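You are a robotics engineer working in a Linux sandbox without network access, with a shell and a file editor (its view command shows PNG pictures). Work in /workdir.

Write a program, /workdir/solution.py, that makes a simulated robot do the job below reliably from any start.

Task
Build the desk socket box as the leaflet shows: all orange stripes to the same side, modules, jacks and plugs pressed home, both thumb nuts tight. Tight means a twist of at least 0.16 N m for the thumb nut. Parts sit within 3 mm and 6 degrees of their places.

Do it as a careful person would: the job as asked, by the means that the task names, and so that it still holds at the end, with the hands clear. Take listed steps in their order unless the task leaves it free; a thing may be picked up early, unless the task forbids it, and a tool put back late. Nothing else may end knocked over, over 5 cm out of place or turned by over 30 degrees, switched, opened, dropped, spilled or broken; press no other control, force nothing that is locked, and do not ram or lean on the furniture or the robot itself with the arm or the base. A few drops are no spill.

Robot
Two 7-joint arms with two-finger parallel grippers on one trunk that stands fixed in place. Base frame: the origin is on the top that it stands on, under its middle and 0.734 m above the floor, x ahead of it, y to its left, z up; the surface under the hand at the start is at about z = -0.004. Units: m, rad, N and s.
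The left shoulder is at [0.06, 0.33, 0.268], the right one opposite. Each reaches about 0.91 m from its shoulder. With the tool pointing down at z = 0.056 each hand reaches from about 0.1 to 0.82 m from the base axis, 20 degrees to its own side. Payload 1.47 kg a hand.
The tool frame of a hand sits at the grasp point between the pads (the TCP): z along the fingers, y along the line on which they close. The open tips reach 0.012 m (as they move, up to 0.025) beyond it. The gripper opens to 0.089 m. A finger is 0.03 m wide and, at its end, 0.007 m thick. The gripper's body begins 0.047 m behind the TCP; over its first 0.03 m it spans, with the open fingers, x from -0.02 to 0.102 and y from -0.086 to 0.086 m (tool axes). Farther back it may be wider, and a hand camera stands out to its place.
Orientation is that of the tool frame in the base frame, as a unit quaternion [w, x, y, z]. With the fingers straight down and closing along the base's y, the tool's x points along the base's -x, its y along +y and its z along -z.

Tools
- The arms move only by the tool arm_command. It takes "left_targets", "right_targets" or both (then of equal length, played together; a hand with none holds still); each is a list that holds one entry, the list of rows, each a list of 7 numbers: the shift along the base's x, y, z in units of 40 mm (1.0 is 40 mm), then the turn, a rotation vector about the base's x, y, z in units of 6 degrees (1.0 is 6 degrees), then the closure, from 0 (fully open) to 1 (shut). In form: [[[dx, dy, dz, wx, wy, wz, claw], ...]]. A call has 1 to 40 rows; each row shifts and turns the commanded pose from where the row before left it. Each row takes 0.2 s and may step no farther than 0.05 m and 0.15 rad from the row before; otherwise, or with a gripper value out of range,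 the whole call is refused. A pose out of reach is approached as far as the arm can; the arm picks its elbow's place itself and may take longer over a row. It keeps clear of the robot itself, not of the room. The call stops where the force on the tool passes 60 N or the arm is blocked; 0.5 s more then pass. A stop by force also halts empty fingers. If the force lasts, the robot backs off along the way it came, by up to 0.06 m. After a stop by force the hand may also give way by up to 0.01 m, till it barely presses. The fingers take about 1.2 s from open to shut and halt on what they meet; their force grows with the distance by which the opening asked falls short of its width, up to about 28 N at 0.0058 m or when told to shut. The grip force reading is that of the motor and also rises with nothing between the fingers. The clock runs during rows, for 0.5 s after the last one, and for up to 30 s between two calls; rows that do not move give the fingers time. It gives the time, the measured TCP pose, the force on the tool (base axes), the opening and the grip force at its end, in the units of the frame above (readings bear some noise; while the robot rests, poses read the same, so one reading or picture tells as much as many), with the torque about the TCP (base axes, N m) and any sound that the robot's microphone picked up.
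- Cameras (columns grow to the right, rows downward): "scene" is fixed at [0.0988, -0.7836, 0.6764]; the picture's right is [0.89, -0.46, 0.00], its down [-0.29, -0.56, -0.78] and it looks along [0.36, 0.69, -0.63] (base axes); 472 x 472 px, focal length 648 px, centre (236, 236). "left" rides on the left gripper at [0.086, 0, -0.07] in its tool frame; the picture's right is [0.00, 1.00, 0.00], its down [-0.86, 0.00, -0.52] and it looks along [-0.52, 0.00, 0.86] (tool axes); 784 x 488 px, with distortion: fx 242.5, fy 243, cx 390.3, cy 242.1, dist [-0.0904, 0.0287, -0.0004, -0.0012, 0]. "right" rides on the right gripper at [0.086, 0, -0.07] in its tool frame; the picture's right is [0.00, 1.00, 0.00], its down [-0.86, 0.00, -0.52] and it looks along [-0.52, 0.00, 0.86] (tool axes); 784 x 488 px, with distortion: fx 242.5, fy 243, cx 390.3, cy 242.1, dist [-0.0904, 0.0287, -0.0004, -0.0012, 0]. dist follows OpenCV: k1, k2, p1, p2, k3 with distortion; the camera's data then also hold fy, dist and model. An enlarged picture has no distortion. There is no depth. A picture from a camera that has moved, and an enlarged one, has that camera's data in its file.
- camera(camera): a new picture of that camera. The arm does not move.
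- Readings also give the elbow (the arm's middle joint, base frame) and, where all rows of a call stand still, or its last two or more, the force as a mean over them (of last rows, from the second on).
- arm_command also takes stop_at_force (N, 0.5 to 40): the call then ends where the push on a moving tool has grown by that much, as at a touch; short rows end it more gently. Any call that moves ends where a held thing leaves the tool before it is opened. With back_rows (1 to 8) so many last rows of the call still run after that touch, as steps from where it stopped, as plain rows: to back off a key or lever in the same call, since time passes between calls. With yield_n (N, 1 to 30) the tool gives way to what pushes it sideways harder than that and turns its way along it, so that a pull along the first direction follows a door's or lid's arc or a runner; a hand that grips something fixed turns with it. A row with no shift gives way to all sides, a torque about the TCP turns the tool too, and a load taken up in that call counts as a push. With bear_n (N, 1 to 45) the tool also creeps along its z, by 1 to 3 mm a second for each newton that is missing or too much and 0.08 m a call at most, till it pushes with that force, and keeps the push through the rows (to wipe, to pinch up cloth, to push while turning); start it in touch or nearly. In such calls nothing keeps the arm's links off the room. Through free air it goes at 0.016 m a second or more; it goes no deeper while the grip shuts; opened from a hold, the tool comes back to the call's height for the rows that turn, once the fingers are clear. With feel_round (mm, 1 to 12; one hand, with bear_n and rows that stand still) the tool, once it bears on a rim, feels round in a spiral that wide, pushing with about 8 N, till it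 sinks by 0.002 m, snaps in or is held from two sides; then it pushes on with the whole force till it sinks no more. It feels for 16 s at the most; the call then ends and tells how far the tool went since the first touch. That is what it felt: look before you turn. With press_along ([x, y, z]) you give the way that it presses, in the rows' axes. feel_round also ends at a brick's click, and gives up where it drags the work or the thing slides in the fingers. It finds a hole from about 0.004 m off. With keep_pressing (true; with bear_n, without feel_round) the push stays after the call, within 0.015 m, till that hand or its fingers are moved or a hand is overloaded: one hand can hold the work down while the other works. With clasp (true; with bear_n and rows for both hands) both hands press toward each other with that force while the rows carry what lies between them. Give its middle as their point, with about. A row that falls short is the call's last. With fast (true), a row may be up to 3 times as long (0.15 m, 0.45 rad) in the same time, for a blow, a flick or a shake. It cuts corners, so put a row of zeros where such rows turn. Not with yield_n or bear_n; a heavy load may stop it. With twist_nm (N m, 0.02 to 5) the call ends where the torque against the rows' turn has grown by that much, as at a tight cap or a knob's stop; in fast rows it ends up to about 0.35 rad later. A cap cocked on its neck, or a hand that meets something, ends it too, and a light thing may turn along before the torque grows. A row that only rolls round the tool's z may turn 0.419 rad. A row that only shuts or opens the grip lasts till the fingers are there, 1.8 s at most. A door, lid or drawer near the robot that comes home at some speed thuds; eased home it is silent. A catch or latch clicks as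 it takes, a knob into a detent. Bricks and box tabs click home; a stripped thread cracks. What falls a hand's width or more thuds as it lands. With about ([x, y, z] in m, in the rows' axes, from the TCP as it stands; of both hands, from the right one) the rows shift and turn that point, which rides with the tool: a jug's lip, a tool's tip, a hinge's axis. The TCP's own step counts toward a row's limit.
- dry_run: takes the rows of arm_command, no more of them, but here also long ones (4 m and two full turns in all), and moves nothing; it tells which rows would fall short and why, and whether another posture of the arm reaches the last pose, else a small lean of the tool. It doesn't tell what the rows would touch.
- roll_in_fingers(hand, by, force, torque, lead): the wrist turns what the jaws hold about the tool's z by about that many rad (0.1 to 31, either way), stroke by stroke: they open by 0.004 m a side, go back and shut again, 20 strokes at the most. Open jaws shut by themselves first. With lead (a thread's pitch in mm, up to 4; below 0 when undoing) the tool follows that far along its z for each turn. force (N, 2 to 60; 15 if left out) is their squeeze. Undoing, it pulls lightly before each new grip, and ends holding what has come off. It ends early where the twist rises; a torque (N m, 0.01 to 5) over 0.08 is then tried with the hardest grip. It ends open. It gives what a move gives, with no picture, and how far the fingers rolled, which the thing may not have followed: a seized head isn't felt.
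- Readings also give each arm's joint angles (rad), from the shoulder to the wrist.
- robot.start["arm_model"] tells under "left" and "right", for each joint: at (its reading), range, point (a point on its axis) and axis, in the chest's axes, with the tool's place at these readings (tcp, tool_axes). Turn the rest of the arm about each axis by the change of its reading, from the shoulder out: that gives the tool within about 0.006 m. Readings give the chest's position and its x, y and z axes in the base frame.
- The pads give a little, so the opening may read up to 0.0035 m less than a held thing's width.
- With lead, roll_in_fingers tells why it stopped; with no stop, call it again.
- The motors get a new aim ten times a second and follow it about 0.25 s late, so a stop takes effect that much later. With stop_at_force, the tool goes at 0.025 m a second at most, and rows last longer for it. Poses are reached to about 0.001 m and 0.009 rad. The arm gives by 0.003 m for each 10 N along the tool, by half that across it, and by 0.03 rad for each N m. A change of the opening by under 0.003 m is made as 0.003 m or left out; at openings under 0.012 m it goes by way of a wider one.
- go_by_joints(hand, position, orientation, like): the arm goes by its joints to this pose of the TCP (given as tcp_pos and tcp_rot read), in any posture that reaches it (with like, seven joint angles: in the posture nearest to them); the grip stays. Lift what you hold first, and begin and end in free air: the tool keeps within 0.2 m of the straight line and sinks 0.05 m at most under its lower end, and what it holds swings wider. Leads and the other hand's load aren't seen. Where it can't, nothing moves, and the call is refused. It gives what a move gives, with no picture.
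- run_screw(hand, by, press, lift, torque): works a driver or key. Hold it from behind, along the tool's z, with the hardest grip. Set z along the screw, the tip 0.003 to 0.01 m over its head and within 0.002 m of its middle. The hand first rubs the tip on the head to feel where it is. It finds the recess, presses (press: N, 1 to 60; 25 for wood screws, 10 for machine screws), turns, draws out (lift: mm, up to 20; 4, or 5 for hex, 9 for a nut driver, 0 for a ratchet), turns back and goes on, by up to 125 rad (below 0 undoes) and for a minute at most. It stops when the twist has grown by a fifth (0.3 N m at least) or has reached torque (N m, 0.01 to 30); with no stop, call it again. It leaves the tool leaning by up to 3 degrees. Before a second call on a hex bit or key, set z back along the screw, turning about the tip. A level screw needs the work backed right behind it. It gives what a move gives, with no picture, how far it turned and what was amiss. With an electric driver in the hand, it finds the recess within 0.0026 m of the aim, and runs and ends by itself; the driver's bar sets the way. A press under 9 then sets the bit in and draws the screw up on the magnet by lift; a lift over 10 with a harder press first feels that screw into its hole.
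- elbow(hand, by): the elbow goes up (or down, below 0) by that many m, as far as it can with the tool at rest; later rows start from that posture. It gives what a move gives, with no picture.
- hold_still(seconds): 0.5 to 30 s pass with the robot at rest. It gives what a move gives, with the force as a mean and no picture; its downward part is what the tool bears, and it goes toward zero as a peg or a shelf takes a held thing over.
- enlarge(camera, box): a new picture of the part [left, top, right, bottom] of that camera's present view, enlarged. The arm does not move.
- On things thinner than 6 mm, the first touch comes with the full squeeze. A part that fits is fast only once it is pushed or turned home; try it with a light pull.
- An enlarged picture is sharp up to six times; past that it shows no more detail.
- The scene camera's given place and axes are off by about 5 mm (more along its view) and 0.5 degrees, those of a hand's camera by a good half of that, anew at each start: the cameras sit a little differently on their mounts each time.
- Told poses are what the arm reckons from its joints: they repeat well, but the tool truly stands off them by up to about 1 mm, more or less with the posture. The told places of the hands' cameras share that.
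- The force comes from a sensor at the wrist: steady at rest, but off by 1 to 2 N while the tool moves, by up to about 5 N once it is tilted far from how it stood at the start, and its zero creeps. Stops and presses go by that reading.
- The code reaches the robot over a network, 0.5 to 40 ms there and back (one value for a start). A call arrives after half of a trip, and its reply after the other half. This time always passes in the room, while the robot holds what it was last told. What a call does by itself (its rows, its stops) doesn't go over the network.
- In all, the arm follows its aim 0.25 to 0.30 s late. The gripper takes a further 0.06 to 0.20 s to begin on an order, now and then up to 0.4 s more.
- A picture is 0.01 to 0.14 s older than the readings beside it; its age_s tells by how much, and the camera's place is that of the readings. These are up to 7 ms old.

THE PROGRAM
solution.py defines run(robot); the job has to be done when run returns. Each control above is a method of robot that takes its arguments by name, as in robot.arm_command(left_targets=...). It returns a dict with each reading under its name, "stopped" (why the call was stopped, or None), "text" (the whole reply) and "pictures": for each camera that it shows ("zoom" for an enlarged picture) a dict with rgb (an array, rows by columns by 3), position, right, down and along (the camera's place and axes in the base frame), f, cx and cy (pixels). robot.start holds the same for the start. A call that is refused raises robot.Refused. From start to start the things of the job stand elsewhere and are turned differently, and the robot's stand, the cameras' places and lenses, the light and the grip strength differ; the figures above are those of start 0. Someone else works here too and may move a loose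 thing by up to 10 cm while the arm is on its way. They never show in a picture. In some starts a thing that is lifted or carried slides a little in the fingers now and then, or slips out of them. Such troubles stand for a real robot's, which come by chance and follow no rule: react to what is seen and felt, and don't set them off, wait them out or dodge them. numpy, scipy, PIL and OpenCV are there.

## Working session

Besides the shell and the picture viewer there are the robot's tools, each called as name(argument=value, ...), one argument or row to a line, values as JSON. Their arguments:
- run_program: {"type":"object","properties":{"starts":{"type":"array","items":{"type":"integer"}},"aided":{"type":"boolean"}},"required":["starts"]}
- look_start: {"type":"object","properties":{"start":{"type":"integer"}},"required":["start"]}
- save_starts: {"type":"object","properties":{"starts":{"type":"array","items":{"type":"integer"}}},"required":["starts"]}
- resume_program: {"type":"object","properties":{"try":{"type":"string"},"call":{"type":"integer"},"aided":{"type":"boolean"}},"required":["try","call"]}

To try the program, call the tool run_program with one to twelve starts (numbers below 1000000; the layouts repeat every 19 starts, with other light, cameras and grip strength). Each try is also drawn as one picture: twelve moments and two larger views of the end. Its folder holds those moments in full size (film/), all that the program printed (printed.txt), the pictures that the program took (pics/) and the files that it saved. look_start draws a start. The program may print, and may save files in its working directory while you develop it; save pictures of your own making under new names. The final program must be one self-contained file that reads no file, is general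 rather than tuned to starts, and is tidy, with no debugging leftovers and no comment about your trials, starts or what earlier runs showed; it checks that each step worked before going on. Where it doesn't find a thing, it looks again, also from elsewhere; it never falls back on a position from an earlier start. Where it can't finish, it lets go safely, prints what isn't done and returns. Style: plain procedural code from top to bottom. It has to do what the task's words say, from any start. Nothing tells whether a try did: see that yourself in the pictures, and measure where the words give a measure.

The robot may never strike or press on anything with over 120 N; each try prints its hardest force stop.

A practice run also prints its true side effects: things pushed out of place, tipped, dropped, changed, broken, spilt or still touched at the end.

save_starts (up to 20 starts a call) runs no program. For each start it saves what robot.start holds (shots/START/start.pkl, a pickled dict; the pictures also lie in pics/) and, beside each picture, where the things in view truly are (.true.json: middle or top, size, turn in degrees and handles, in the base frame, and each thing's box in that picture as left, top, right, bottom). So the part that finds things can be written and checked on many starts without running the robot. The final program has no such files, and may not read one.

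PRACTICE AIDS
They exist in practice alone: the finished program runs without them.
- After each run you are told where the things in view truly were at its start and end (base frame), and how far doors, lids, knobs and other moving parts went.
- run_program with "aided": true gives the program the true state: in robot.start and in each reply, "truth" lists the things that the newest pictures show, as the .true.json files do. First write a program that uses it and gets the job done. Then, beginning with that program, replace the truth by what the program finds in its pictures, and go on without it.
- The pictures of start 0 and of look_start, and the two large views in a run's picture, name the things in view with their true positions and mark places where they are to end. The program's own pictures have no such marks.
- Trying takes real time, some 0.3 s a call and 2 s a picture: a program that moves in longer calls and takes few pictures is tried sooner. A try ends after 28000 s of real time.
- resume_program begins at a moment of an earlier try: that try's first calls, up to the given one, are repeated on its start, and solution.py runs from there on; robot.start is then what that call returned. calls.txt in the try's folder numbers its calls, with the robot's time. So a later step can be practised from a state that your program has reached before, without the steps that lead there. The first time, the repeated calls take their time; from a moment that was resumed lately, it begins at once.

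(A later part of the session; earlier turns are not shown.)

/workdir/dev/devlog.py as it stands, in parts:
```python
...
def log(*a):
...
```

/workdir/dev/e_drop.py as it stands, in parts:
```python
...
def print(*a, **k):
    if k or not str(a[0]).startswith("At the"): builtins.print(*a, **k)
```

run_program(
  starts=[103,104,105,106,107,108,109,110],
  aided=true,
)

```text
start 103: the program ran to its end; ended at 3010 s after 1638 calls; force stops 0; side effects: none; picture: runs/045_start103/film.png
truly, at the start (base frame, m): socket housing middle [0.305, -0.117, 0.025], turned -79.0 degrees; end cap middle [0.237, -0.334, 0.018], turned 51.0 degrees; end cap middle [0.642, -0.427, 0.018], turned 9.0 degrees; switch module middle [0.238, 0.125, 0.015], turned -78.0 degrees; socket module middle [0.463, 0.16, 0.014], turned -100.0 degrees; socket module middle [0.185, 0.235, 0.014], turned 28.0 degrees; charging module middle [0.457, 0.306, 0.014], turned -62.0 degrees; data module middle [0.347, 0.348, 0.014], turned -148.0 degrees; phone module middle [0.134, 0.05, 0.014], turned 7.0 degrees; network jack middle [0.415, -0.013, 0.006], turned 133.0 degrees; network jack middle [0.343, 0.102, 0.006], turned -54.0 degrees; network jack middle [0.315, 0.201, 0.006], turned 0.0 degrees; network jack middle [0.402, -0.215, 0.006], turned 144.0 degrees; tablet charger middle [0.339, -0.43, 0.011], turned 175.0 degrees; power adaptor middle [0.403, -0.567, 0.013], turned 80.0 degrees; stick light middle [0.493, -0.488, 0.036], turned -80.0 degrees
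truly, at the end (base frame, m): socket housing middle [0.304, -0.118, 0.025], turned -79.0 degrees; end cap middle [0.336, -0.281, 0.024], turned -79.0 degrees; end cap middle [0.305, -0.333, 0.015], turned -158.0 degrees; switch module middle [0.281, 0.0, 0.037], turned -79.0 degrees; socket module middle [0.29, -0.047, 0.036], turned -79.0 degrees; socket module middle [0.299, -0.094, 0.036], turned -79.0 degrees; charging module middle [0.308, -0.142, 0.036], turned -79.0 degrees; data module middle [0.317, -0.188, 0.036], turned -79.0 degrees; phone module middle [0.327, -0.236, 0.036], turned -79.0 degrees; network jack middle [0.317, -0.178, 0.049], turned 101.0 degrees; network jack middle [0.321, -0.198, 0.049], turned 101.0 degrees; network jack middle [0.327, -0.225, 0.049], turned 101.0 degrees; network jack middle [0.331, -0.246, 0.049], turned 101.0 degrees; tablet charger middle [0.292, -0.047, 0.063], turned -79.0 degrees; power adaptor middle [0.301, -0.094, 0.067], turned -79.0 degrees; stick light middle [0.316, -0.14, 0.066], turned -79.0 degrees
The socket box is built.

start 104: the program ran to its end; ended at 2608 s after 1411 calls; force stops 1, the hardest at 60 N; side effects: none; picture: runs/045_start104/film.png
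truly, at the start (base frame, m): socket housing middle [0.279, -0.079, 0.02], turned -89.0 degrees; end cap middle [0.237, -0.359, 0.013], turned -140.0 degrees; end cap middle [0.278, -0.549, 0.013], turned -165.0 degrees; switch module middle [0.413, 0.166, 0.01], turned 99.0 degrees; socket module middle [0.331, 0.191, 0.009], turned 152.0 degrees; socket module middle [0.429, 0.063, 0.009], turned 7.0 degrees; charging module middle [0.442, 0.272, 0.009], turned 20.0 degrees; data module middle [0.293, 0.319, 0.009], turned -82.0 degrees; phone module middle [0.186, 0.116, 0.009], turned -154.0 degrees; network jack middle [0.152, -0.113, 0.001], turned 166.0 degrees; network jack middle [0.416, 0.342, 0.001], turned 119.0 degrees; network jack middle [0.519, -0.359, 0.001], turned -73.0 degrees; network jack middle [0.36, 0.033, 0.001], turned -21.0 degrees; tablet charger middle [0.089, -0.124, 0.006], turned 25.0 degrees; power adaptor middle [0.381, -0.066, 0.008], turned -139.0 degrees; stick light middle [0.403, -0.433, 0.031], turned -99.0 degrees
truly, at the end (base frame, m): socket housing middle [0.28, -0.078, 0.02], turned -78.0 degrees; end cap middle [0.245, 0.085, 0.019], turned 102.0 degrees; end cap middle [0.315, -0.24, 0.019], turned -78.0 degrees; switch module middle [0.254, 0.039, 0.032], turned -78.0 degrees; socket module middle [0.265, -0.008, 0.031], turned -78.0 degrees; socket module middle [0.275, -0.055, 0.031], turned -78.0 degrees; charging module middle [0.285, -0.102, 0.031], turned -78.0 degrees; data module middle [0.295, -0.148, 0.031], turned -78.0 degrees; phone module middle [0.305, -0.195, 0.031], turned -78.0 degrees; network jack middle [0.295, -0.138, 0.044], turned 102.0 degrees; network jack middle [0.299, -0.158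, 0.044], turned 102.0 degrees; network jack middle [0.305, -0.185, 0.044], turned -78.0 degrees; network jack middle [0.309, -0.205, 0.044], turned 102.0 degrees; tablet charger middle [0.267, -0.007, 0.058], turned -78.0 degrees; power adaptor middle [0.277, -0.054, 0.062], turned -78.0 degrees; stick light middle [0.293, -0.1, 0.061], turned 102.0 degrees
The socket box is built.

start 105: the program ran to its end; ended at 3825 s after 1942 calls; force stops 0; side effects: none; picture: runs/045_start105/film.png
truly, at the start (base frame, m): socket housing middle [0.34, -0.217, 0.022], turned 89.0 degrees; end cap middle [0.146, -0.431, 0.015], turned -150.0 degrees; end cap middle [0.234, -0.655, 0.015], turned -157.0 degrees; switch module middle [0.251, 0.021, 0.013], turned -13.0 degrees; socket module middle [0.49, 0.211, 0.011], turned -114.0 degrees; socket module middle [0.437, 0.106, 0.011], turned -69.0 degrees; charging module middle [0.368, 0.121, 0.011], turned -88.0 degrees; data module middle [0.444, 0.003, 0.011], turned -108.0 degrees; phone module middle [0.121, 0.045, 0.011], turned 101.0 degrees; network jack middle [0.258, -0.232, 0.003], turned -33.0 degrees; network jack middle [0.424, -0.27, 0.003], turned 40.0 degrees; network jack middle [0.572, -0.482, 0.003], turned -158.0 degrees; network jack middle [0.466, -0.317, 0.003], turned 84.0 degrees; tablet charger middle [0.353, -0.536, 0.008], turned 77.0 degrees; power adaptor middle [0.423, -0.654, 0.01], turned 102.0 degrees; stick light middle [0.439, -0.569, 0.034], turned -92.0 degrees
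truly, at the end (base frame, m): socket housing middle [0.34, -0.213, 0.022], turned 88.0 degrees; end cap middle [0.345, -0.047, 0.021], turned 90.0 degrees; end cap middle [0.334, -0.38, 0.021], turned -91.0 degrees; switch module middle [0.335, -0.333, 0.035], turned 88.0 degrees; socket module middle [0.337, -0.285, 0.033], turned 88.0 degrees; socket module middle [0.339, -0.237, 0.033], turned 88.0 degrees; charging module middle [0.34, -0.189, 0.033], turned 88.0 degrees; data module middle [0.342, -0.141, 0.033], turned 88.0 degrees; phone module middle [0.344, -0.094, 0.033], turned 88.0 degrees; network jack middle [0.34, -0.152, 0.046], turned 88.0 degrees; network jack middle [0.341, -0.131, 0.046], turned 88.0 degrees; network jack middle [0.342, -0.104, 0.046], turned 88.0 degrees; network jack middle [0.342, -0.083, 0.046], turned -92.0 degrees; tablet charger middle [0.335, -0.285, 0.061], turned -92.0 degrees; power adaptor middle [0.337, -0.237, 0.065], turned -92.0 degrees; stick light middle [0.333, -0.189, 0.063], turned 88.0 degrees
The socket box is built.

start 106: the program ran to its end; ended at 2746 s after 1140 calls; force stops 0; side effects: none; picture: runs/045_start106/film.png
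truly, at the start (base frame, m): socket housing middle [0.305, -0.181, 0.025], turned 94.0 degrees; end cap middle [0.376, -0.133, 0.018], turned 1.0 degrees; end cap middle [0.272, -0.535, 0.018], turned 85.0 degrees; switch module middle [0.326, 0.067, 0.016], turned 94.0 degrees; socket module middle [0.096, 0.032, 0.014], turned 12.0 degrees; socket module middle [0.514, 0.348, 0.014], turned -153.0 degrees; charging module middle [0.502, 0.228, 0.014], turned 86.0 degrees; data module middle [0.405, 0.077, 0.014], turned -135.0 degrees; phone module middle [0.085, 0.173, 0.014], turned -81.0 degrees; network jack middle [0.437, -0.157, 0.006], turned 30.0 degrees; network jack middle [0.166, -0.13, 0.006], turned -105.0 degrees; network jack middle [0.184, 0.06, 0.006], turned 77.0 degrees; network jack middle [0.178, -0.294, 0.006], turned -119.0 degrees; tablet charger middle [0.319, -0.454, 0.011], turned -89.0 degrees; power adaptor middle [0.408, -0.239, 0.013], turned 32.0 degrees; stick light middle [0.439, -0.534, 0.037], turned -85.0 degrees
truly, at the end (base frame, m): socket housing middle [0.307, -0.182, 0.025], turned 99.0 degrees; end cap middle [0.376, -0.133, 0.018], turned 1.0 degrees; end cap middle [0.272, -0.535, 0.018], turned 85.0 degrees; switch module middle [0.326, -0.301, 0.038], turned 99.0 degrees; socket module middle [0.323, -0.255, 0.059], turned 115.0 degrees; socket module middle [0.31, -0.206, 0.036], turned 99.0 degrees; charging module middle [0.303, -0.158, 0.036], turned 99.0 degrees; data module middle [0.295, -0.111, 0.036], turned 99.0 degrees; phone module middle [0.288, -0.064, 0.036], turned 99.0 degrees; network jack middle [0.437, -0.157, 0.006], turned 30.0 degrees; network jack middle [0.166, -0.13, 0.006], turned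 -105.0 degrees; network jack middle [0.184, 0.06, 0.006], turned 77.0 degrees; network jack middle [0.178, -0.294, 0.006], turned -119.0 degrees; tablet charger middle [0.319, -0.454, 0.011], turned -89.0 degrees; power adaptor middle [0.324, 0.146, 0.013], turned 129.0 degrees; stick light middle [0.439, -0.534, 0.037], turned -85.0 degrees
Not done: white socket module, yellow jack, green jack, purple jack, red jack, end cap, end cap, thumb nut, thumb nut, charger, adaptor, stick light

start 107: the program ran to its end; ended at 5106 s after 2445 calls; force stops 0; side effects: none; picture: runs/045_start107/film.png
truly, at the start (base frame, m): socket housing middle [0.285, -0.006, 0.025], turned -73.0 degrees; end cap middle [0.351, -0.249, 0.018], turned 34.0 degrees; end cap middle [0.385, -0.374, 0.018], turned -139.0 degrees; switch module middle [0.411, 0.367, 0.016], turned 142.0 degrees; socket module middle [0.167, 0.517, 0.014], turned 53.0 degrees; socket module middle [0.187, 0.262, 0.014], turned -63.0 degrees; charging module middle [0.103, -0.022, 0.014], turned 158.0 degrees; data module middle [0.333, 0.356, 0.014], turned 39.0 degrees; phone module middle [0.397, 0.489, 0.014], turned -167.0 degrees; network jack middle [0.139, 0.147, 0.007], turned 124.0 degrees; network jack middle [0.347, 0.144, 0.007], turned 8.0 degrees; network jack middle [0.187, -0.082, 0.007], turned -86.0 degrees; network jack middle [0.266, 0.219, 0.007], turned -101.0 degrees; tablet charger middle [0.178, 0.013, 0.011], turned 97.0 degrees; power adaptor middle [0.483, -0.192, 0.013], turned -178.0 degrees; stick light middle [0.467, -0.333, 0.037], turned -76.0 degrees
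truly, at the end (base frame, m): socket housing middle [0.276, -0.02, 0.025], turned -83.0 degrees; end cap middle [0.254, 0.146, 0.024], turned 97.0 degrees; end cap middle [0.225, -0.254, 0.016], turned -89.0 degrees; switch module middle [0.26, 0.099, 0.038], turned -83.0 degrees; socket module middle [0.267, 0.052, 0.037], turned -83.0 degrees; socket module middle [0.273, 0.004, 0.037], turned -83.0 degrees; charging module middle [0.279, -0.044, 0.037], turned -83.0 degrees; data module middle [0.285, -0.091, 0.037], turned -83.0 degrees; phone module middle [0.291, -0.139, 0.037], turned -83.0 degrees; network jack middle [0.286, -0.081, 0.05], turned 97.0 degrees; network jack middle [0.289, -0.101, 0.05], turned -83.0 degrees; network jack middle [0.292, -0.128, 0.05], turned 97.0 degrees; network jack middle [0.295, -0.149, 0.05], turned 98.0 degrees; tablet charger middle [0.269, 0.052, 0.064], turned -83.0 degrees; power adaptor middle [0.275, 0.005, 0.068], turned 97.0 degrees; stick light middle [0.287, -0.042, 0.066], turned -82.0 degrees
The socket box is built.

start 108: the program ran to its end; ended at 2803 s after 1409 calls; force stops 0; side effects: none; picture: runs/045_start108/film.png
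truly, at the start (base frame, m): socket housing middle [0.321, -0.001, 0.023], turned -85.0 degrees; end cap middle [0.306, -0.243, 0.016], turned 166.0 degrees; end cap middle [0.44, -0.457, 0.016], turned -90.0 degrees; switch module middle [0.128, 0.108, 0.014], turned -37.0 degrees; socket module middle [0.429, 0.35, 0.012], turned -137.0 degrees; socket module middle [0.248, 0.317, 0.012], turned 53.0 degrees; charging module middle [0.567, 0.342, 0.012], turned 116.0 degrees; data module middle [0.33, 0.389, 0.012], turned 171.0 degrees; phone module middle [0.246, 0.468, 0.012], turned 158.0 degrees; network jack middle [0.215, 0.246, 0.004], turned -69.0 degrees; network jack middle [0.315, 0.285, 0.004], turned -165.0 degrees; network jack middle [0.166, 0.031, 0.004], turned -133.0 degrees; network jack middle [0.36, 0.24, 0.004], turned -70.0 degrees; tablet charger middle [0.101, -0.141, 0.009], turned 42.0 degrees; power adaptor middle [0.4, -0.121, 0.014], turned -25.0 degrees; stick light middle [0.464, -0.36, 0.035], turned -80.0 degrees
truly, at the end (base frame, m): socket housing middle [0.32, -0.002, 0.023], turned -85.0 degrees; end cap middle [0.335, -0.167, 0.022], turned -85.0 degrees; end cap middle [0.259, 0.205, 0.016], turned -36.0 degrees; switch module middle [0.31, 0.118, 0.036], turned -85.0 degrees; socket module middle [0.314, 0.07, 0.034], turned -85.0 degrees; socket module middle [0.318, 0.022, 0.034], turned -85.0 degrees; charging module middle [0.322, -0.026, 0.034], turned -85.0 degrees; data module middle [0.326, -0.074, 0.034], turned -85.0 degrees; phone module middle [0.33, -0.122, 0.034], turned -85.0 degrees; network jack middle [0.327, -0.063, 0.047], turned -85.0 degrees; network jack middle [0.329, -0.084, 0.048],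 turned -85.0 degrees; network jack middle [0.332, -0.111, 0.047], turned -85.0 degrees; network jack middle [0.333, -0.132, 0.047], turned -85.0 degrees; tablet charger middle [0.1, -0.142, 0.009], turned 44.0 degrees; power adaptor middle [0.435, -0.007, 0.011], turned 163.0 degrees; stick light middle [0.464, -0.36, 0.035], turned -80.0 degrees
Not done: thumb nut, thumb nut, charger, adaptor, stick light

start 109: the program ran to its end; ended at 1951 s after 988 calls; force stops 0; side effects: none; picture: runs/045_start109/film.png
truly, at the start (base frame, m): socket housing middle [0.191, -0.153, 0.02], turned -99.0 degrees; end cap middle [0.303, -0.307, 0.013], turned 89.0 degrees; end cap middle [0.407, -0.622, 0.013], turned 129.0 degrees; switch module middle [0.583, 0.144, 0.011], turned 30.0 degrees; socket module middle [0.207, 0.122, 0.009], turned -176.0 degrees; socket module middle [0.305, 0.307, 0.009], turned 123.0 degrees; charging module middle [0.342, 0.054, 0.009], turned 104.0 degrees; data module middle [0.447, 0.062, 0.009], turned 132.0 degrees; phone module middle [0.321, 0.173, 0.009], turned 130.0 degrees; network jack middle [0.338, -0.19, 0.002], turned -89.0 degrees; network jack middle [0.452, 0.187, 0.002], turned -174.0 degrees; network jack middle [0.41, -0.184, 0.002], turned -153.0 degrees; network jack middle [0.342, -0.143, 0.002], turned -92.0 degrees; tablet charger middle [0.208, -0.467, 0.006], turned -111.0 degrees; power adaptor middle [0.285, -0.428, 0.013], turned -147.0 degrees; stick light middle [0.405, -0.523, 0.032], turned -83.0 degrees
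truly, at the end (base frame, m): socket housing middle [0.271, -0.094, 0.02], turned -75.0 degrees; end cap middle [0.198, 0.149, 0.011], turned -129.0 degrees; end cap middle [0.213, 0.097, 0.015], turned -75.0 degrees; switch module middle [0.241, 0.022, 0.033], turned -75.0 degrees; socket module middle [0.253, -0.024, 0.032], turned -75.0 degrees; socket module middle [0.265, -0.07, 0.032], turned -75.0 degrees; charging module middle [0.277, -0.117, 0.032], turned -75.0 degrees; data module middle [0.29, -0.163, 0.032], turned -75.0 degrees; phone module middle [0.302, -0.21, 0.032], turned -75.0 degrees; network jack middle [0.289, -0.153, 0.045], turned -76.0 degrees; network jack middle [0.294, -0.173, 0.045], turned 105.0 degrees; network jack middle [0.301, -0.199, 0.045], turned -76.0 degrees; network jack middle [0.306, -0.219, 0.045], turned -75.0 degrees; tablet charger middle [0.208, -0.467, 0.006], turned -111.0 degrees; power adaptor middle [0.285, -0.428, 0.013], turned -147.0 degrees; stick light middle [0.405, -0.523, 0.032], turned -83.0 degrees
Not done: end cap, end cap, thumb nut, thumb nut, charger, adaptor, stick light

start 110: the program ran to its end; ended at 2379 s after 939 calls; force stops 0; side effects: box purple jack is still touched; picture: runs/045_start110/film.png
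truly, at the start (base frame, m): socket housing middle [0.354, -0.03, 0.021], turned 102.0 degrees; end cap middle [0.362, -0.341, 0.014], turned -162.0 degrees; end cap middle [0.554, -0.332, 0.014], turned 18.0 degrees; switch module middle [0.429, 0.494, 0.012], turned 172.0 degrees; socket module middle [0.359, 0.293, 0.01], turned -157.0 degrees; socket module middle [0.441, 0.0, 0.01], turned 119.0 degrees; charging module middle [0.445, 0.111, 0.01], turned -66.0 degrees; data module middle [0.541, 0.286, 0.01], turned 59.0 degrees; phone module middle [0.227, 0.327, 0.01], turned 86.0 degrees; network jack middle [0.359, 0.221, 0.003], turned 30.0 degrees; network jack middle [0.153, 0.195, 0.003], turned 101.0 degrees; network jack middle [0.492, -0.064, 0.003], turned 46.0 degrees; network jack middle [0.481, 0.223, 0.003], turned 139.0 degrees; tablet charger middle [0.199, -0.309, 0.007], turned -19.0 degrees; power adaptor middle [0.261, -0.514, 0.009], turned 25.0 degrees; stick light middle [0.489, -0.381, 0.033], turned -83.0 degrees
truly, at the end (base frame, m): socket housing middle [0.355, -0.065, 0.021], turned 102.0 degrees; end cap middle [0.362, -0.341, 0.014], turned -162.0 degrees; end cap middle [0.554, -0.332, 0.014], turned 18.0 degrees; switch module middle [0.379, -0.183, 0.034], turned 102.0 degrees; socket module middle [0.369, -0.136, 0.032], turned 102.0 degrees; socket module middle [0.36, -0.089, 0.032], turned 102.0 degrees; charging module middle [0.35, -0.042, 0.032], turned 102.0 degrees; data module middle [0.341, 0.005, 0.032], turned 102.0 degrees; phone module middle [0.331, 0.052, 0.032], turned 101.0 degrees; network jack middle [0.341, -0.005, 0.045], turned -78.0 degrees; network jack middle [0.336, 0.015, 0.045],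 turned -79.0 degrees; network jack middle [0.367, 0.366, 0.16], turned -77.0 degrees; network jack middle [0.481, 0.223, 0.003], turned 139.0 degrees; tablet charger middle [0.199, -0.309, 0.007], turned -19.0 degrees; power adaptor middle [0.261, -0.514, 0.009], turned 25.0 degrees; stick light middle [0.489, -0.381, 0.033], turned -83.0 degrees
While withdrawing: found no clear way for the right arm
While withdrawing: found no clear way for the right arm
While withdrawing: found no clear way for the right arm
While withdrawing: found no clear way for the right arm
While withdrawing: found no clear way for the right arm
Not done: purple jack, red jack, end cap, end cap, thumb nut, thumb nut, charger, adaptor, stick light
```

```bash
cd /workdir && for s in 103 107 108 109; do echo "== $s"; grep -E "SETBACK|in seat|perched|=====|press touch" runs/045_start$s/log.txt | awk '/===== end cap/{f=1} /===== charger/{f=0} f' | cut -c1-150 | awk '{k=$2 $3; if (k==p && $2=="in") {printf " %s", $NF} else {printf "\n%s", $0}; p=k}'; echo; done
```

```text
== 103

1722.8 ===== end cap
1780.2 SETBACK DROPPED end cap 
1791.1   in seat end cap 0.2486
1801.9 ===== end cap
1812.8 SETBACK the end cap needs another grasp 
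1820.2 ===== end cap
1831.3 SETBACK the end cap needs another grasp 
1857.6 ===== end cap
1862.7 SETBACK the end cap isn't what it seemed 
1879.0   in seat end cap 0.2016 0.5603
1897.5 ===== end cap
1897.5 SETBACK found no way to carry the end cap 
1898.7 ===== end cap
1907.6 press touch [ 0.28  -0.816  0.371] [0.1 0.  0.3]
1911.0 ===== end cap
1969.2 SETBACK DROPPED end cap 
1981.8   in seat end cap 0.0951
1994.5 ===== end cap
2069.5 ===== thumb nut
2251.1 ===== thumb nut
2257.7 SETBACK the right arm didn't arrive: None 
2260.2 ===== thumb nut
2264.8 SETBACK the right arm didn't arrive: None 
2265.8 ===== thumb nut
2280.6 SETBACK the thumb nut slipped out of the fingers 
2281.6 ===== thumb nut
== 107

2703.7 ===== end cap
2744.8 ===== end cap
2766.0 SETBACK DROPPED end cap 
2776.1   in seat end cap 0.0 0.5369
2787.3 ===== end cap
2795.6 press touch [-0.138 -0.466  0.756] [0.  0.1 0.4]
2799.1 ===== thumb nut
2821.7 SETBACK DROPPED thumb nut 
2824.3   in seat thumb nut 0.1119 0.1175 0.0 0.0 0.6949
2870.1 ===== thumb nut
2939.8 SETBACK the thumb nut didn't go in 
2974.8 ===== thumb nut
2986.0 SETBACK the nut isn't on its stud 
3004.3   in seat thumb nut 0.5048
3014.8 ===== thumb nut
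3089.2 SETBACK the thumb nut didn't go in 
3130.3 ===== thumb nut
3140.0 SETBACK the nut isn't on its stud 
3157.5   in seat thumb nut 0.4102 0.1219 0.0 0.1838 0.0 0.0 0.1045 0.0 0.0 0.0 0.0
3255.8 ===== thumb nut
3259.0   in seat thumb nut 0.1042 0.0 0.8881
3333.8 SETBACK the thumb nut didn't go in 
3370.5 ===== thumb nut
3380.5 SETBACK the nut isn't on its stud 
3397.1   in seat thumb nut 0.4239 0.0703 0.0 0.0 0.7215
3439.8 ===== thumb nut
3496.8 SETBACK the thumb nut didn't go in 
3529.7 ===== thumb nut
3539.5 SETBACK the nut isn't on its stud 
3556.4   in seat thumb nut 0.3672 0.1337 0.0 0.0 0.4642 0.0 0.0 0.0 0.0 0.3601 0.0857
3651.1 ===== thumb nut
3653.4   in seat thumb nut 0.8987
3701.6 SETBACK the thumb nut didn't go in 
3739.4 ===== thumb nut
3750.2 SETBACK the nut isn't on its stud 
3766.6   in seat thumb nut 0.421 0.098 0.0 0.1901 0.0 0.0 0.0 0.7371
3834.6 ===== thumb nut
3915.5 SETBACK the thumb nut didn't go in 
3953.3 ===== thumb nut
3962.2 SETBACK the nut isn't on its stud 
3980.8   in seat thumb nut 0.4594 0.078 0.0 0.0 0.0675 0.0 0.0 0.0 0.092 0.0 0.0203
4077.9 ===== thumb nut
4087.2   in seat thumb nut 0.338 0.0 0.07 0.0 0.0 0.0
4151.2   perched thumb nut 0.8707 [-150.046    2.442   59.572] [-0.166  0.192  0.967]
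4389.8 ===== thumb nut
== 108

1646.3 ===== end cap
1672.4 SETBACK DROPPED end cap 
1682.7   in seat end cap 0.0 0.3771 0.0 0.4431 0.0 0.182
1735.3 ===== end cap
1759.7 SETBACK DROPPED end cap 
1769.5   in seat end cap 0.0 0.3188 0.3803 0.3803 0.0 0.0 0.1282 0.0 0.0 0.0 0.0 0.0 0.0 0.1156 0.1156 0.0 0.0
1850.8 ===== end cap
1853.9   in seat end cap 0.4163 0.4163 0.5294 0.0 0.0 0.0 0.0 0.0
1909.0 press touch [-0.247  0.005  0.9  ] [ 0.4 -0.1  0.4]
1912.7 ===== end cap
2019.6 ===== thumb nut
2237.8 SETBACK the housing isn't where it was 
2268.4 ===== thumb nut
2302.4 SETBACK the housing isn't where it was 
2328.5 ===== thumb nut
2361.4 SETBACK the housing isn't where it was 
2392.2 ===== thumb nut
2425.5 SETBACK the housing isn't where it was 
2452.9 ===== thumb nut
2490.6 SETBACK the housing isn't where it was 
2525.9 ===== thumb nut
2560.9 SETBACK the housing isn't where it was 
2589.5 ===== thumb nut
2621.1 SETBACK the housing isn't where it was 
2645.5 ===== thumb nut
2677.2 SETBACK the housing isn't where it was 
2701.4 ===== thumb nut
2732.5 SETBACK the housing isn't where it was 
2756.9 ===== thumb nut
2788.0 SETBACK the housing isn't where it was 
== 109

1496.7 ===== end cap
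1520.5 SETBACK DROPPED end cap 
1530.3   in seat end cap 0.1626
1538.9 ===== end cap
1561.9 SETBACK DROPPED end cap 
1572.7   in seat end cap 0.1108 0.2201 0.0 0.2435 0.0 0.0 0.0 0.0 0.0 0.0 0.0681
1658.8 ===== end cap
1661.8   in seat end cap 0.5295
1661.8 SETBACK found no way to carry the end cap 
1695.3 ===== end cap
1697.8 SETBACK found no way to press the end cap 
1724.5 ===== end cap
1727.0 SETBACK found no way to press the end cap 
1754.5 ===== end cap
1756.9 SETBACK found no way to press the end cap 
1786.5 ===== end cap
1788.4 SETBACK found no way to press the end cap 
1816.0 ===== end cap
1818.5 SETBACK found no way to press the end cap 
1846.3 ===== end cap
1849.6 SETBACK found no way to press the end cap 
1877.4 ===== end cap
1880.0 SETBACK found no way to press the end cap 
1907.0 ===== end cap
1908.7 SETBACK found no way to press the end cap 
1936.7 ===== end cap
1939.3 SETBACK found no way to press the end cap 
```

```bash
cd /workdir && dev/T 045_start107 2760 2800 170 all | head -50; cat dev/V
```

```text
2760.3 travel right 2 level 0.1147 planned [0.623 -0.43 0. 2.801 -0.108 0.817 2.145] off 0.038
2766.0 SETBACK DROPPED end cap
2767.0 STATE setback end cap call 1221
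2769.5 housing [277.75 -10.54 -1.20] [0.33 -0.23 -82.48] 0.85 {p297}
2776.1 housing [277.55 -10.69 -1.16] [0.25 -0.15 -82.48] 0.84 {p298}
2776.1 in seat end cap 0.0
2776.1 check thumb nut 0.79
2776.1 check thumb nut 0.80
2776.1 check charger 0.83
2776.1 blob black [428. 304.] data module 0.18
2776.1 blob black [600. 320.] end cap 0.13
2776.1 blob black [320. 292.] None 0.0
2776.1 blob black [320. 352.] data module 0.10
2776.1 blob black [316. 116.] None 0.0
2776.1 search ['end cap'] [0.291 -0.195 0.014]
2785.8 in seat end cap 0.53 {p299}
2785.8 check thumb nut 0.86
2785.8 check adaptor 0.86
2785.8 FOUND [('housing', 1.0), ('leaflet', 0.0), ('stand', 0.94), ('switch module', 0.5), ('white socket module', 0.5), ('red socket module', 0.5), ('charging module', 0
2787.3 STATE survey call 1228
2787.3 ===== end cap
2789.9 travel right 2 level 0.137 planned [0.553 -0.538 0. 2.812 0. 0.867 0.422] off 0.0082
2795.6 >> stopped in row 22 TOUCH
2795.6 press touch [-0.13 -0.46 0.75] [0. 0.1 0.4]
2797.6 STATE done end cap call 1233
2799.1 ===== thumb nut
2799.1 plan thumb nut 4.28 direct 4.28 here 1.43 there 2.62
#!/usr/bin/env python3
"""V run cols scale n.. (a non-number switches the run): sheet of pictures -> v/a.png"""
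import sys,glob,cv2,numpy as np
find=lambda s: sorted(glob.glob('/workdir/runs/%s*'%s),key=len)[0]
run=find(sys.argv[1]); n=int(sys.argv[2]); k=float(sys.argv[3]); ims=[]
for i in sys.argv[4:]:
    if not i.isdigit(): run=find(i); continue
    im=cv2.imread('%s/z/%03d.jpg'%(run,int(i))).astype(float); im=(255*(im/np.percentile(im,99.5)).clip(0,1)**.75).astype(np.uint8)
    im=cv2.resize(im,None,fx=k,fy=k,interpolation=cv2.INTER_AREA); cv2.putText(im,i,(3,16),0,.55,(255,0,255),2); ims.append(im)
while len(ims)%n: ims.append(ims[0]*0)
cv2.imwrite('/workdir/v/a.png',np.vstack([np.hstack(ims[i:i+n]) for i in range(0,len(ims),n)]))
```

View /workdir/runs/045_start107/film.png

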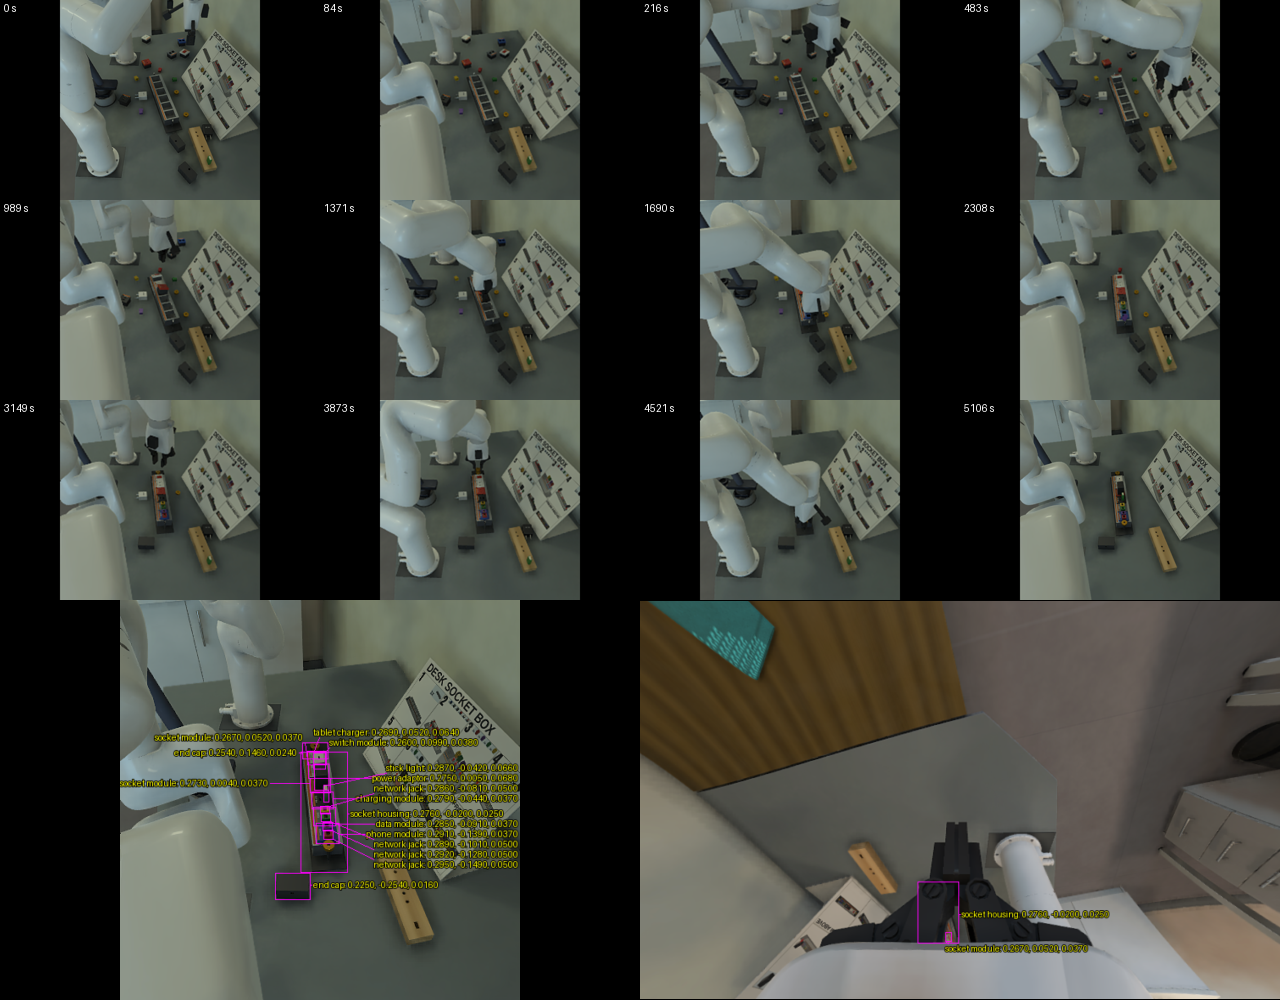

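```bash
cd /workdir && for s in 106 110; do echo "== $s"; grep -E "SETBACK|perched|=====|gripped|dragged" runs/045_start$s/log.txt | cut -c1-125 | grep -v "=====" | grep -vE "gripped.*off" | tail -32; done
```

```text
== 106
 152.4 SETBACK DROPPED switch module 
 349.6   perched switch module 0.6866 [-116.86    -4.721   60.483] [-0.404  0.385  0.829]
 444.6 SETBACK DROPPED white socket module 
 614.0   perched white socket module 0.7056 [-71.097  -1.302  56.341] [-0.764 -0.632  0.128]
 672.7 SETBACK found no way to carry the white socket module 
 708.8 dragged white socket module [-0.035  0.     0.   ] [-34.043  -0.175  -2.741] [ 0.4 -0.1  0.6]
 710.3 SETBACK the white socket module isn't where it was 
 857.0 SETBACK DROPPED red socket module 
1056.5   perched red socket module 0.8389 [-19.028  -2.916  58.862] [-0.385  0.37   0.845]
1456.0   perched white socket module 0.766 [-72.93   -5.46   60.637] [-0.949 -0.302  0.085]
1487.5 SETBACK the white socket module isn't what it seemed 
1685.1   perched white socket module 0.6882 [-75.621  -4.627  61.675] [-0.953 -0.29   0.088]
1717.8 SETBACK the white socket module isn't what it seemed 
1894.7   perched white socket module 0.6977 [-75.963  -4.822  61.136] [-0.948 -0.305  0.084]
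1926.5 SETBACK the white socket module isn't what it seemed 
2102.4   perched white socket module 0.7014 [-75.069  -5.011  60.085] [-0.946 -0.313  0.082]
2134.8 SETBACK the white socket module isn't what it seemed 
2301.0   perched white socket module 0.6958 [-75.063  -4.184  60.973] [-0.944 -0.319  0.09 ]
2333.0 SETBACK the white socket module isn't what it seemed 
2489.0   perched white socket module 0.7112 [-74.216  -4.296  60.298] [-0.946 -0.314  0.082]
2519.2 SETBACK the white socket module isn't what it seemed 
2707.6   perched white socket module 0.6895 [-73.612  -4.218  60.986] [-0.94  -0.33   0.089]
2736.1 SETBACK the white socket module isn't what it seemed 
== 110
  93.7 SETBACK the switch module isn't where it was 
 168.5 SETBACK DROPPED white socket module 
 235.7 SETBACK found no way to carry the white socket module 
 263.4 SETBACK the white socket module isn't where it was 
 541.1 SETBACK the red socket module didn't go in 
 814.7 SETBACK the red socket module didn't go in 
1097.9 SETBACK the red socket module didn't go in 
1421.2 SETBACK DROPPED phone module 
1657.5   perched phone module 0.6911 [120.031  -0.541  50.267] [ 0.001 -0.523  0.852]
1760.8 SETBACK found no way to carry the white socket module 
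1786.7 SETBACK the white socket module isn't what it seemed 
2029.2   perched white socket module 0.7086 [-72.508  -2.469  52.454] [-0.     0.498  0.867]
2348.9 SETBACK something lies where the purple jack was to be put down 
2351.6 SETBACK found no clear way for the right arm 
2354.5 SETBACK found no clear way for the right arm 
2355.9 SETBACK found no clear way for the right arm 
2357.4 SETBACK found no clear way for the right arm 
2358.8 SETBACK found no clear way for the right arm 
2360.3 SETBACK found no clear way for the right arm 
2361.7 SETBACK found no clear way for the right arm 
2363.2 SETBACK found no clear way for the right arm 
2364.6 SETBACK found no clear way for the right arm 
2366.1 SETBACK found no clear way for the right arm 
2367.5 SETBACK found no clear way for the right arm 
2369.0 SETBACK found no clear way for the right arm 
2370.5 SETBACK found no clear way for the right arm 
2372.0 SETBACK found no clear way for the right arm 
2373.4 SETBACK found no clear way for the right arm 
2374.9 SETBACK found no clear way for the right arm 
2376.4 SETBACK found no clear way for the right arm 
2377.9 SETBACK found no clear way for the right arm 
```

```bash
cd /workdir && dev/T 045_start110 2290 2356 190 | head -50; echo; dev/T 045_start106 1456 1488 170 | grep -v check | tail -8;  dev/T 045_start106 1686 1718 170 | tail -6
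```

```text
2291.5 >> stopped in row 5 TOUCH
2291.5 pushed [0.08 0.74 13.94] [-1.1 0.8 1.]
2295.6 >> the left tool went since the first touch: [-0.00, 0.00, -0.00] | stopped in row 3: it sank and bears again, or is held from two sides
2295.6 felt [-1.77 0.26 9.41] [-0.9 0.7 2.6]
2302.3 >> stopped in row 8 TOUCH
2302.3 press touch [0.14 -0.35 7.14] [0.2 -0.1 -0.2]
2303.7 pressed [-0.9 0.3 -0.3] [-1.2 0.7 7.2] 0.0 [0. 0. 0.] 0.0
2305.0 pressed [-0.6 0.3 -1.3] [-2.9 2.6 13.2] 0.0 [-0.49 0.62 -4.5] 0.79
2306.4 pressed [-1.1 0.5 -2.5] [-2.7 1.2 18.3] 0.0 [-0.79 1.34 -9.] 1.53
2307.8 >> heard: snap
2307.8 pressed [-1.4 0.5 -6.3] [-3.7 2.2 21.] 0.0 [-2.24 3.01 -13.5] 3.74
2310.8 >> stopped in row 6 TOUCH
2310.8 press touch [0.24 -0.25 1.24] [-0.1 0.1 0.6]
2314.4 ===== purple jack
2314.4 plan purple jack 6.66 direct 10.97 here 0.49 there 0.43
2325.5 inspect purple jack -> purple jack 0.81 0.81 0.81 [-0.07 -0.22 0.30] [-0.55 0.08 -0.17] {p223,224}
2332.1 gripped purple jack 18.8 of 19.0 off [0.24 0.28 0.94] [0.02 -0.14 -0.12] [0.7 0.1 0.2] 27.4
2333.5 load purple jack 0.71 [-0.22 -0.00 -0.29] [-0.03 -0.19 -0.00] or 0.72 [0.29 -0.02 -0.85] -0.22 {p225}
2334.6 refused right from [0.479 -0.077 0.106] [0.565 0.119 -0.03 2.375 0.162 0.401 2.728] to [0.368 0.34 0.166] [0.983 0.69 0. 1.595 1.81 0.778 -2.246] Refused: it found no way there; nothi
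2343.2 load purple jack 0.72 [0.08 -0.00 -0.00] [-0.02 -0.26 0.00] or 0.72 [0.08 0.00 -0.01] -0.64 {p226}
2346.9 >> the right forearm leant on something, up to 67 N | stopped in row 10: the arm was blocked (forearm on something outside) {p227}
2348.9 >> the right forearm leant on something, up to 67 N | stopped in row 8: the arm was blocked (forearm on something outside)
2348.9 put down purple jack 35.11 [0.3 -0.2 -0.1]
2348.9 SETBACK something lies where the purple jack was to be put down
2350.0 >> the right forearm leant on something, up to 5 N
2351.6 >> the right forearm leant on something, up to 5 N
2351.6 SETBACK found no clear way for the right arm
2354.5 SETBACK found no clear way for the right arm
2355.9 SETBACK found no clear way for the right arm

1456.0 perched white socket module 0.76 [-72.93 -5.46 60.63] [-0.94 -0.30 0.08] {p166}
1456.0 plan white socket module 12.81 direct 18.37 here 5.86 there 1.19
1487.5 inspect white socket module -> data module 0.86 0.86 0.86 [-0.74 0.15 -0.63] [0.57 1.70 -0.00] {p167,168}
1487.5 SETBACK the white socket module isn't what it seemed
1717.8 inspect white socket module -> data module 0.85 0.85 0.85 [-2.59 0.82 -2.40] [0.44 2.27 0.35] {p190,191}
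1717.8 SETBACK the white socket module isn't what it seemed
```

View /workdir/runs/045_start110/film.png

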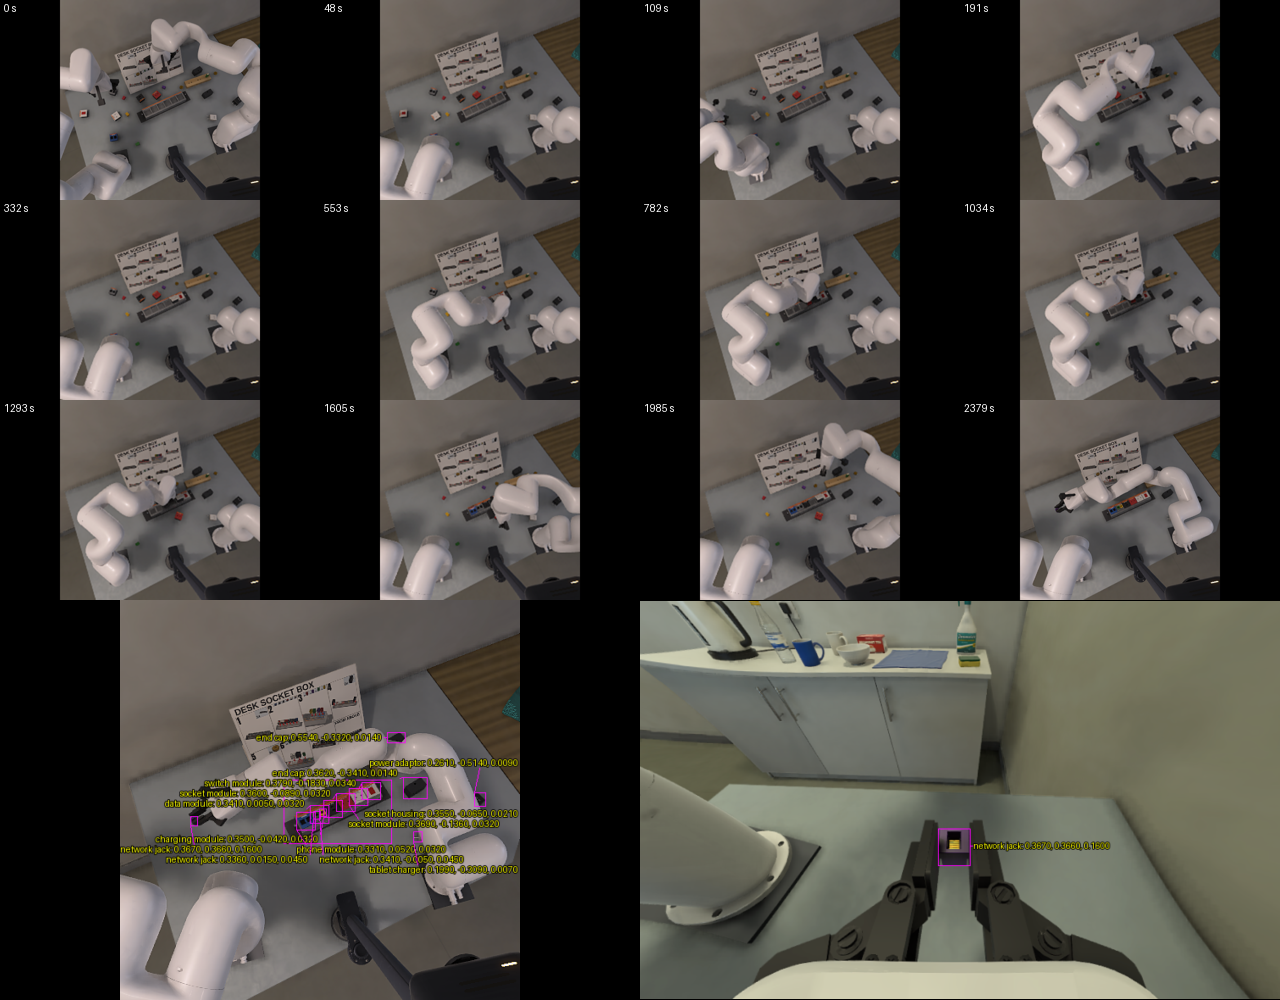

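```bash
cd /workdir && grep -c "leant" runs/0{37,42,43,44,45}_*/log.txt | grep -v ":0"; python3 - <<'EOF'
import glob,re,numpy as np,collections
why=collections.Counter(); offs=[]; offs2=[]; n=0
for f in sorted(glob.glob('/workdir/runs/04[2345]_*/log.txt')):
    ref=False; n+=1
    for l in open(f):
        if ' refused ' in l:
            ref=True; why[re.sub(r'[\d.]+','#',l.split('Refused:')[1][:70])]+=1
        elif ' travel ' in l:
            o=float(l.split()[-1]); (offs if ref else offs2).append(o); ref=False
print(n,why); print(len(offs),np.percentile(offs,[10,30,50,70,90,100])); print(len(offs2),np.percentile(offs2,[50,90,99,99.9,100]),(np.array(offs2)>0.3).sum())
EOF
sed -n '/2334.6 refused/,/2343.2/p' runs/045_start110/log.txt | cut -c1-420; cat src/40_arm.py
```

```text
runs/045_start110/log.txt:4
40 Counter({' it found no way there; nothing moved every row is in reach\n': 71, ' it found no way there; nothing moved # m and # rad; no clear ': 1, ' it found no way there; nothing moved # m and # rad; no clear pos': 1})
73 [0.04624 0.16622 0.353   0.604   1.19756 1.8612 ]
4965 [0.0232   0.072    0.21172  0.463562 0.63    ] 26
2334.6 refused right from [ 0.479 -0.077  0.106] [ 0.565  0.119 -0.03   2.375  0.162  0.401  2.728] to [0.368 0.34  0.166] [ 0.983  0.69   0.     1.595  1.81   0.778 -2.246] Refused: it found no way there; nothing moved every row is in reach
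2342.0 travel right 2 level 0.1661 planned [ 0.983  0.69   0.     1.595  1.81   0.778 -2.246] off 1.8612
2343.2   picture 226 right
# ---------------------------------------------------------------- the arms

WIDEST = 0.0888
SOLVED = [0, 1, 3, 4, 5, 6]  # the third joint is left as it is; at zero it keeps the elbow up


def new_arm(start, hand):
    model = start["arm_model"][hand]
    chest = pose(np.transpose(start["chest axes"]), start["chest position"])
    axis, point = unit(np.array(model["axis"]) @ chest[:3, :3].T), apply(chest, np.array(model["point"]))
    twist = np.zeros((7, 4, 4))
    twist[:, :3, :3] = np.cross(np.eye(3), axis[:, None])
    twist[:, :3, 3] = np.cross(point, axis)
    tool = chest @ pose(nearest_turn(np.transpose(model["tool_axes"])), model["tcp"])
    bones = [(2, point[1], point[3], 0.085), (3, point[3], point[4], 0.06), (4, point[5] - 0.05 * axis[5], point[5] + 0.05 * axis[5], 0.06),
             (5, point[5], point[6], 0.06), (5, point[6], point[6] - 0.117 * tool[:3, 2], 0.05)]
    balls = [(link, a + (b - a) * s, radius) for link, a, b, radius in bones for s in np.linspace(0, 1, 6)]
    return Record(hand=hand, side=np.sign(point[0, 1]), at=np.array(model["at"]), range=np.array(model["range"]),
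                  axis=axis, point=point, twist=twist, shoulder=point[1], balls=[np.array(v) for v in zip(*balls)],
                  model_tool=tool, opening=WIDEST, held=None, failed=[])


def joint_frames(arm, q):
    """How each link has moved from the model's posture, for a batch of joint angles."""
    angle = (q - arm.at)[..., None, None]
    frames = np.eye(4) + np.sin(angle) * arm.twist + (1 - np.cos(angle)) * (arm.twist @ arm.twist)
    for i in range(1, 7):
        frames[:, i] = frames[:, i - 1] @ frames[:, i]
    return frames


def tools_at(arm, q):
    return joint_frames(arm, q)[:, -1] @ arm.model_tool


def joints_for(arm, targets, seed=None):
    """Joint angles for a batch of tool poses, and how far each stays from a limit; below zero is out of reach."""
    q = np.tile([0, 0.2, 0, 2.2, 0, 0.74, 0], (len(targets), 1))
    if seed is None:
        wrist = targets[:, :3, 3] - 0.25 * targets[:, :3, 2] - arm.shoulder
        q[:, 0] = np.arctan2(wrist[:, 1], wrist[:, 0]) * np.sign(arm.axis[0, 2])
        rest = tools_at(arm, q)[:, :3, :3].transpose(0, 2, 1) @ targets[:, :3, :3]
        roll = np.arctan2(rest[:, 1, 0] - rest[:, 0, 1], rest[:, 0, 0] + rest[:, 1, 1])
        q[:, 6] = roll * np.sign(arm.axis[6] @ arm.model_tool[:3, 2])
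    else:
        q[:] = seed
    live, miss, agility = np.arange(len(q)), np.ones(len(q)), np.zeros(len(q))
    for left in range(15, -1, -1):
        frames = joint_frames(arm, q[live])
        tool = frames[:, -1] @ arm.model_tool
        axes = (frames[..., :3, :3] @ arm.axis[..., None])[..., 0]
        points = (frames[..., :3, :3] @ arm.point[..., None])[..., 0] + frames[..., :3, 3]
        rates = np.concatenate([np.cross(axes, tool[:, None, :3, 3] - points), 0.3 * axes], 2)[:, SOLVED]
        twist = 0.5 * np.cross(tool[:, :3, :3], targets[live, :3, :3], axis=1).sum(2)
        error = np.hstack([targets[live, :3, 3] - tool[:, :3, 3], 0.3 * twist])
        size = np.linalg.norm(error, axis=1)
        normal = rates @ rates.transpose(0, 2, 1)
        q[np.ix_(live, SOLVED)] += np.linalg.solve(normal + (1e-4 + 0.1 * size)[:, None, None] * np.eye(6), rates @ error[..., None])[..., 0]
        done = (size < 0.2 * MM) | (size > 0.97 * miss[live]) & (left < 11) | (left == 0)
        miss[live], agility[live[done]] = size, np.sqrt(np.maximum(np.linalg.eigvalsh(normal[done])[:, 0], 0))
        live = live[~done]
        if not len(live):
            break
    if seed is None:
        q[:, 6] = wrap(q[:, 6])
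    slack = np.minimum(q - arm.range[:, 0], arm.range[:, 1] - q).min(1)
    return q, np.where(miss < 1 * MM, np.minimum(slack, 12 * agility), -1.0)
```

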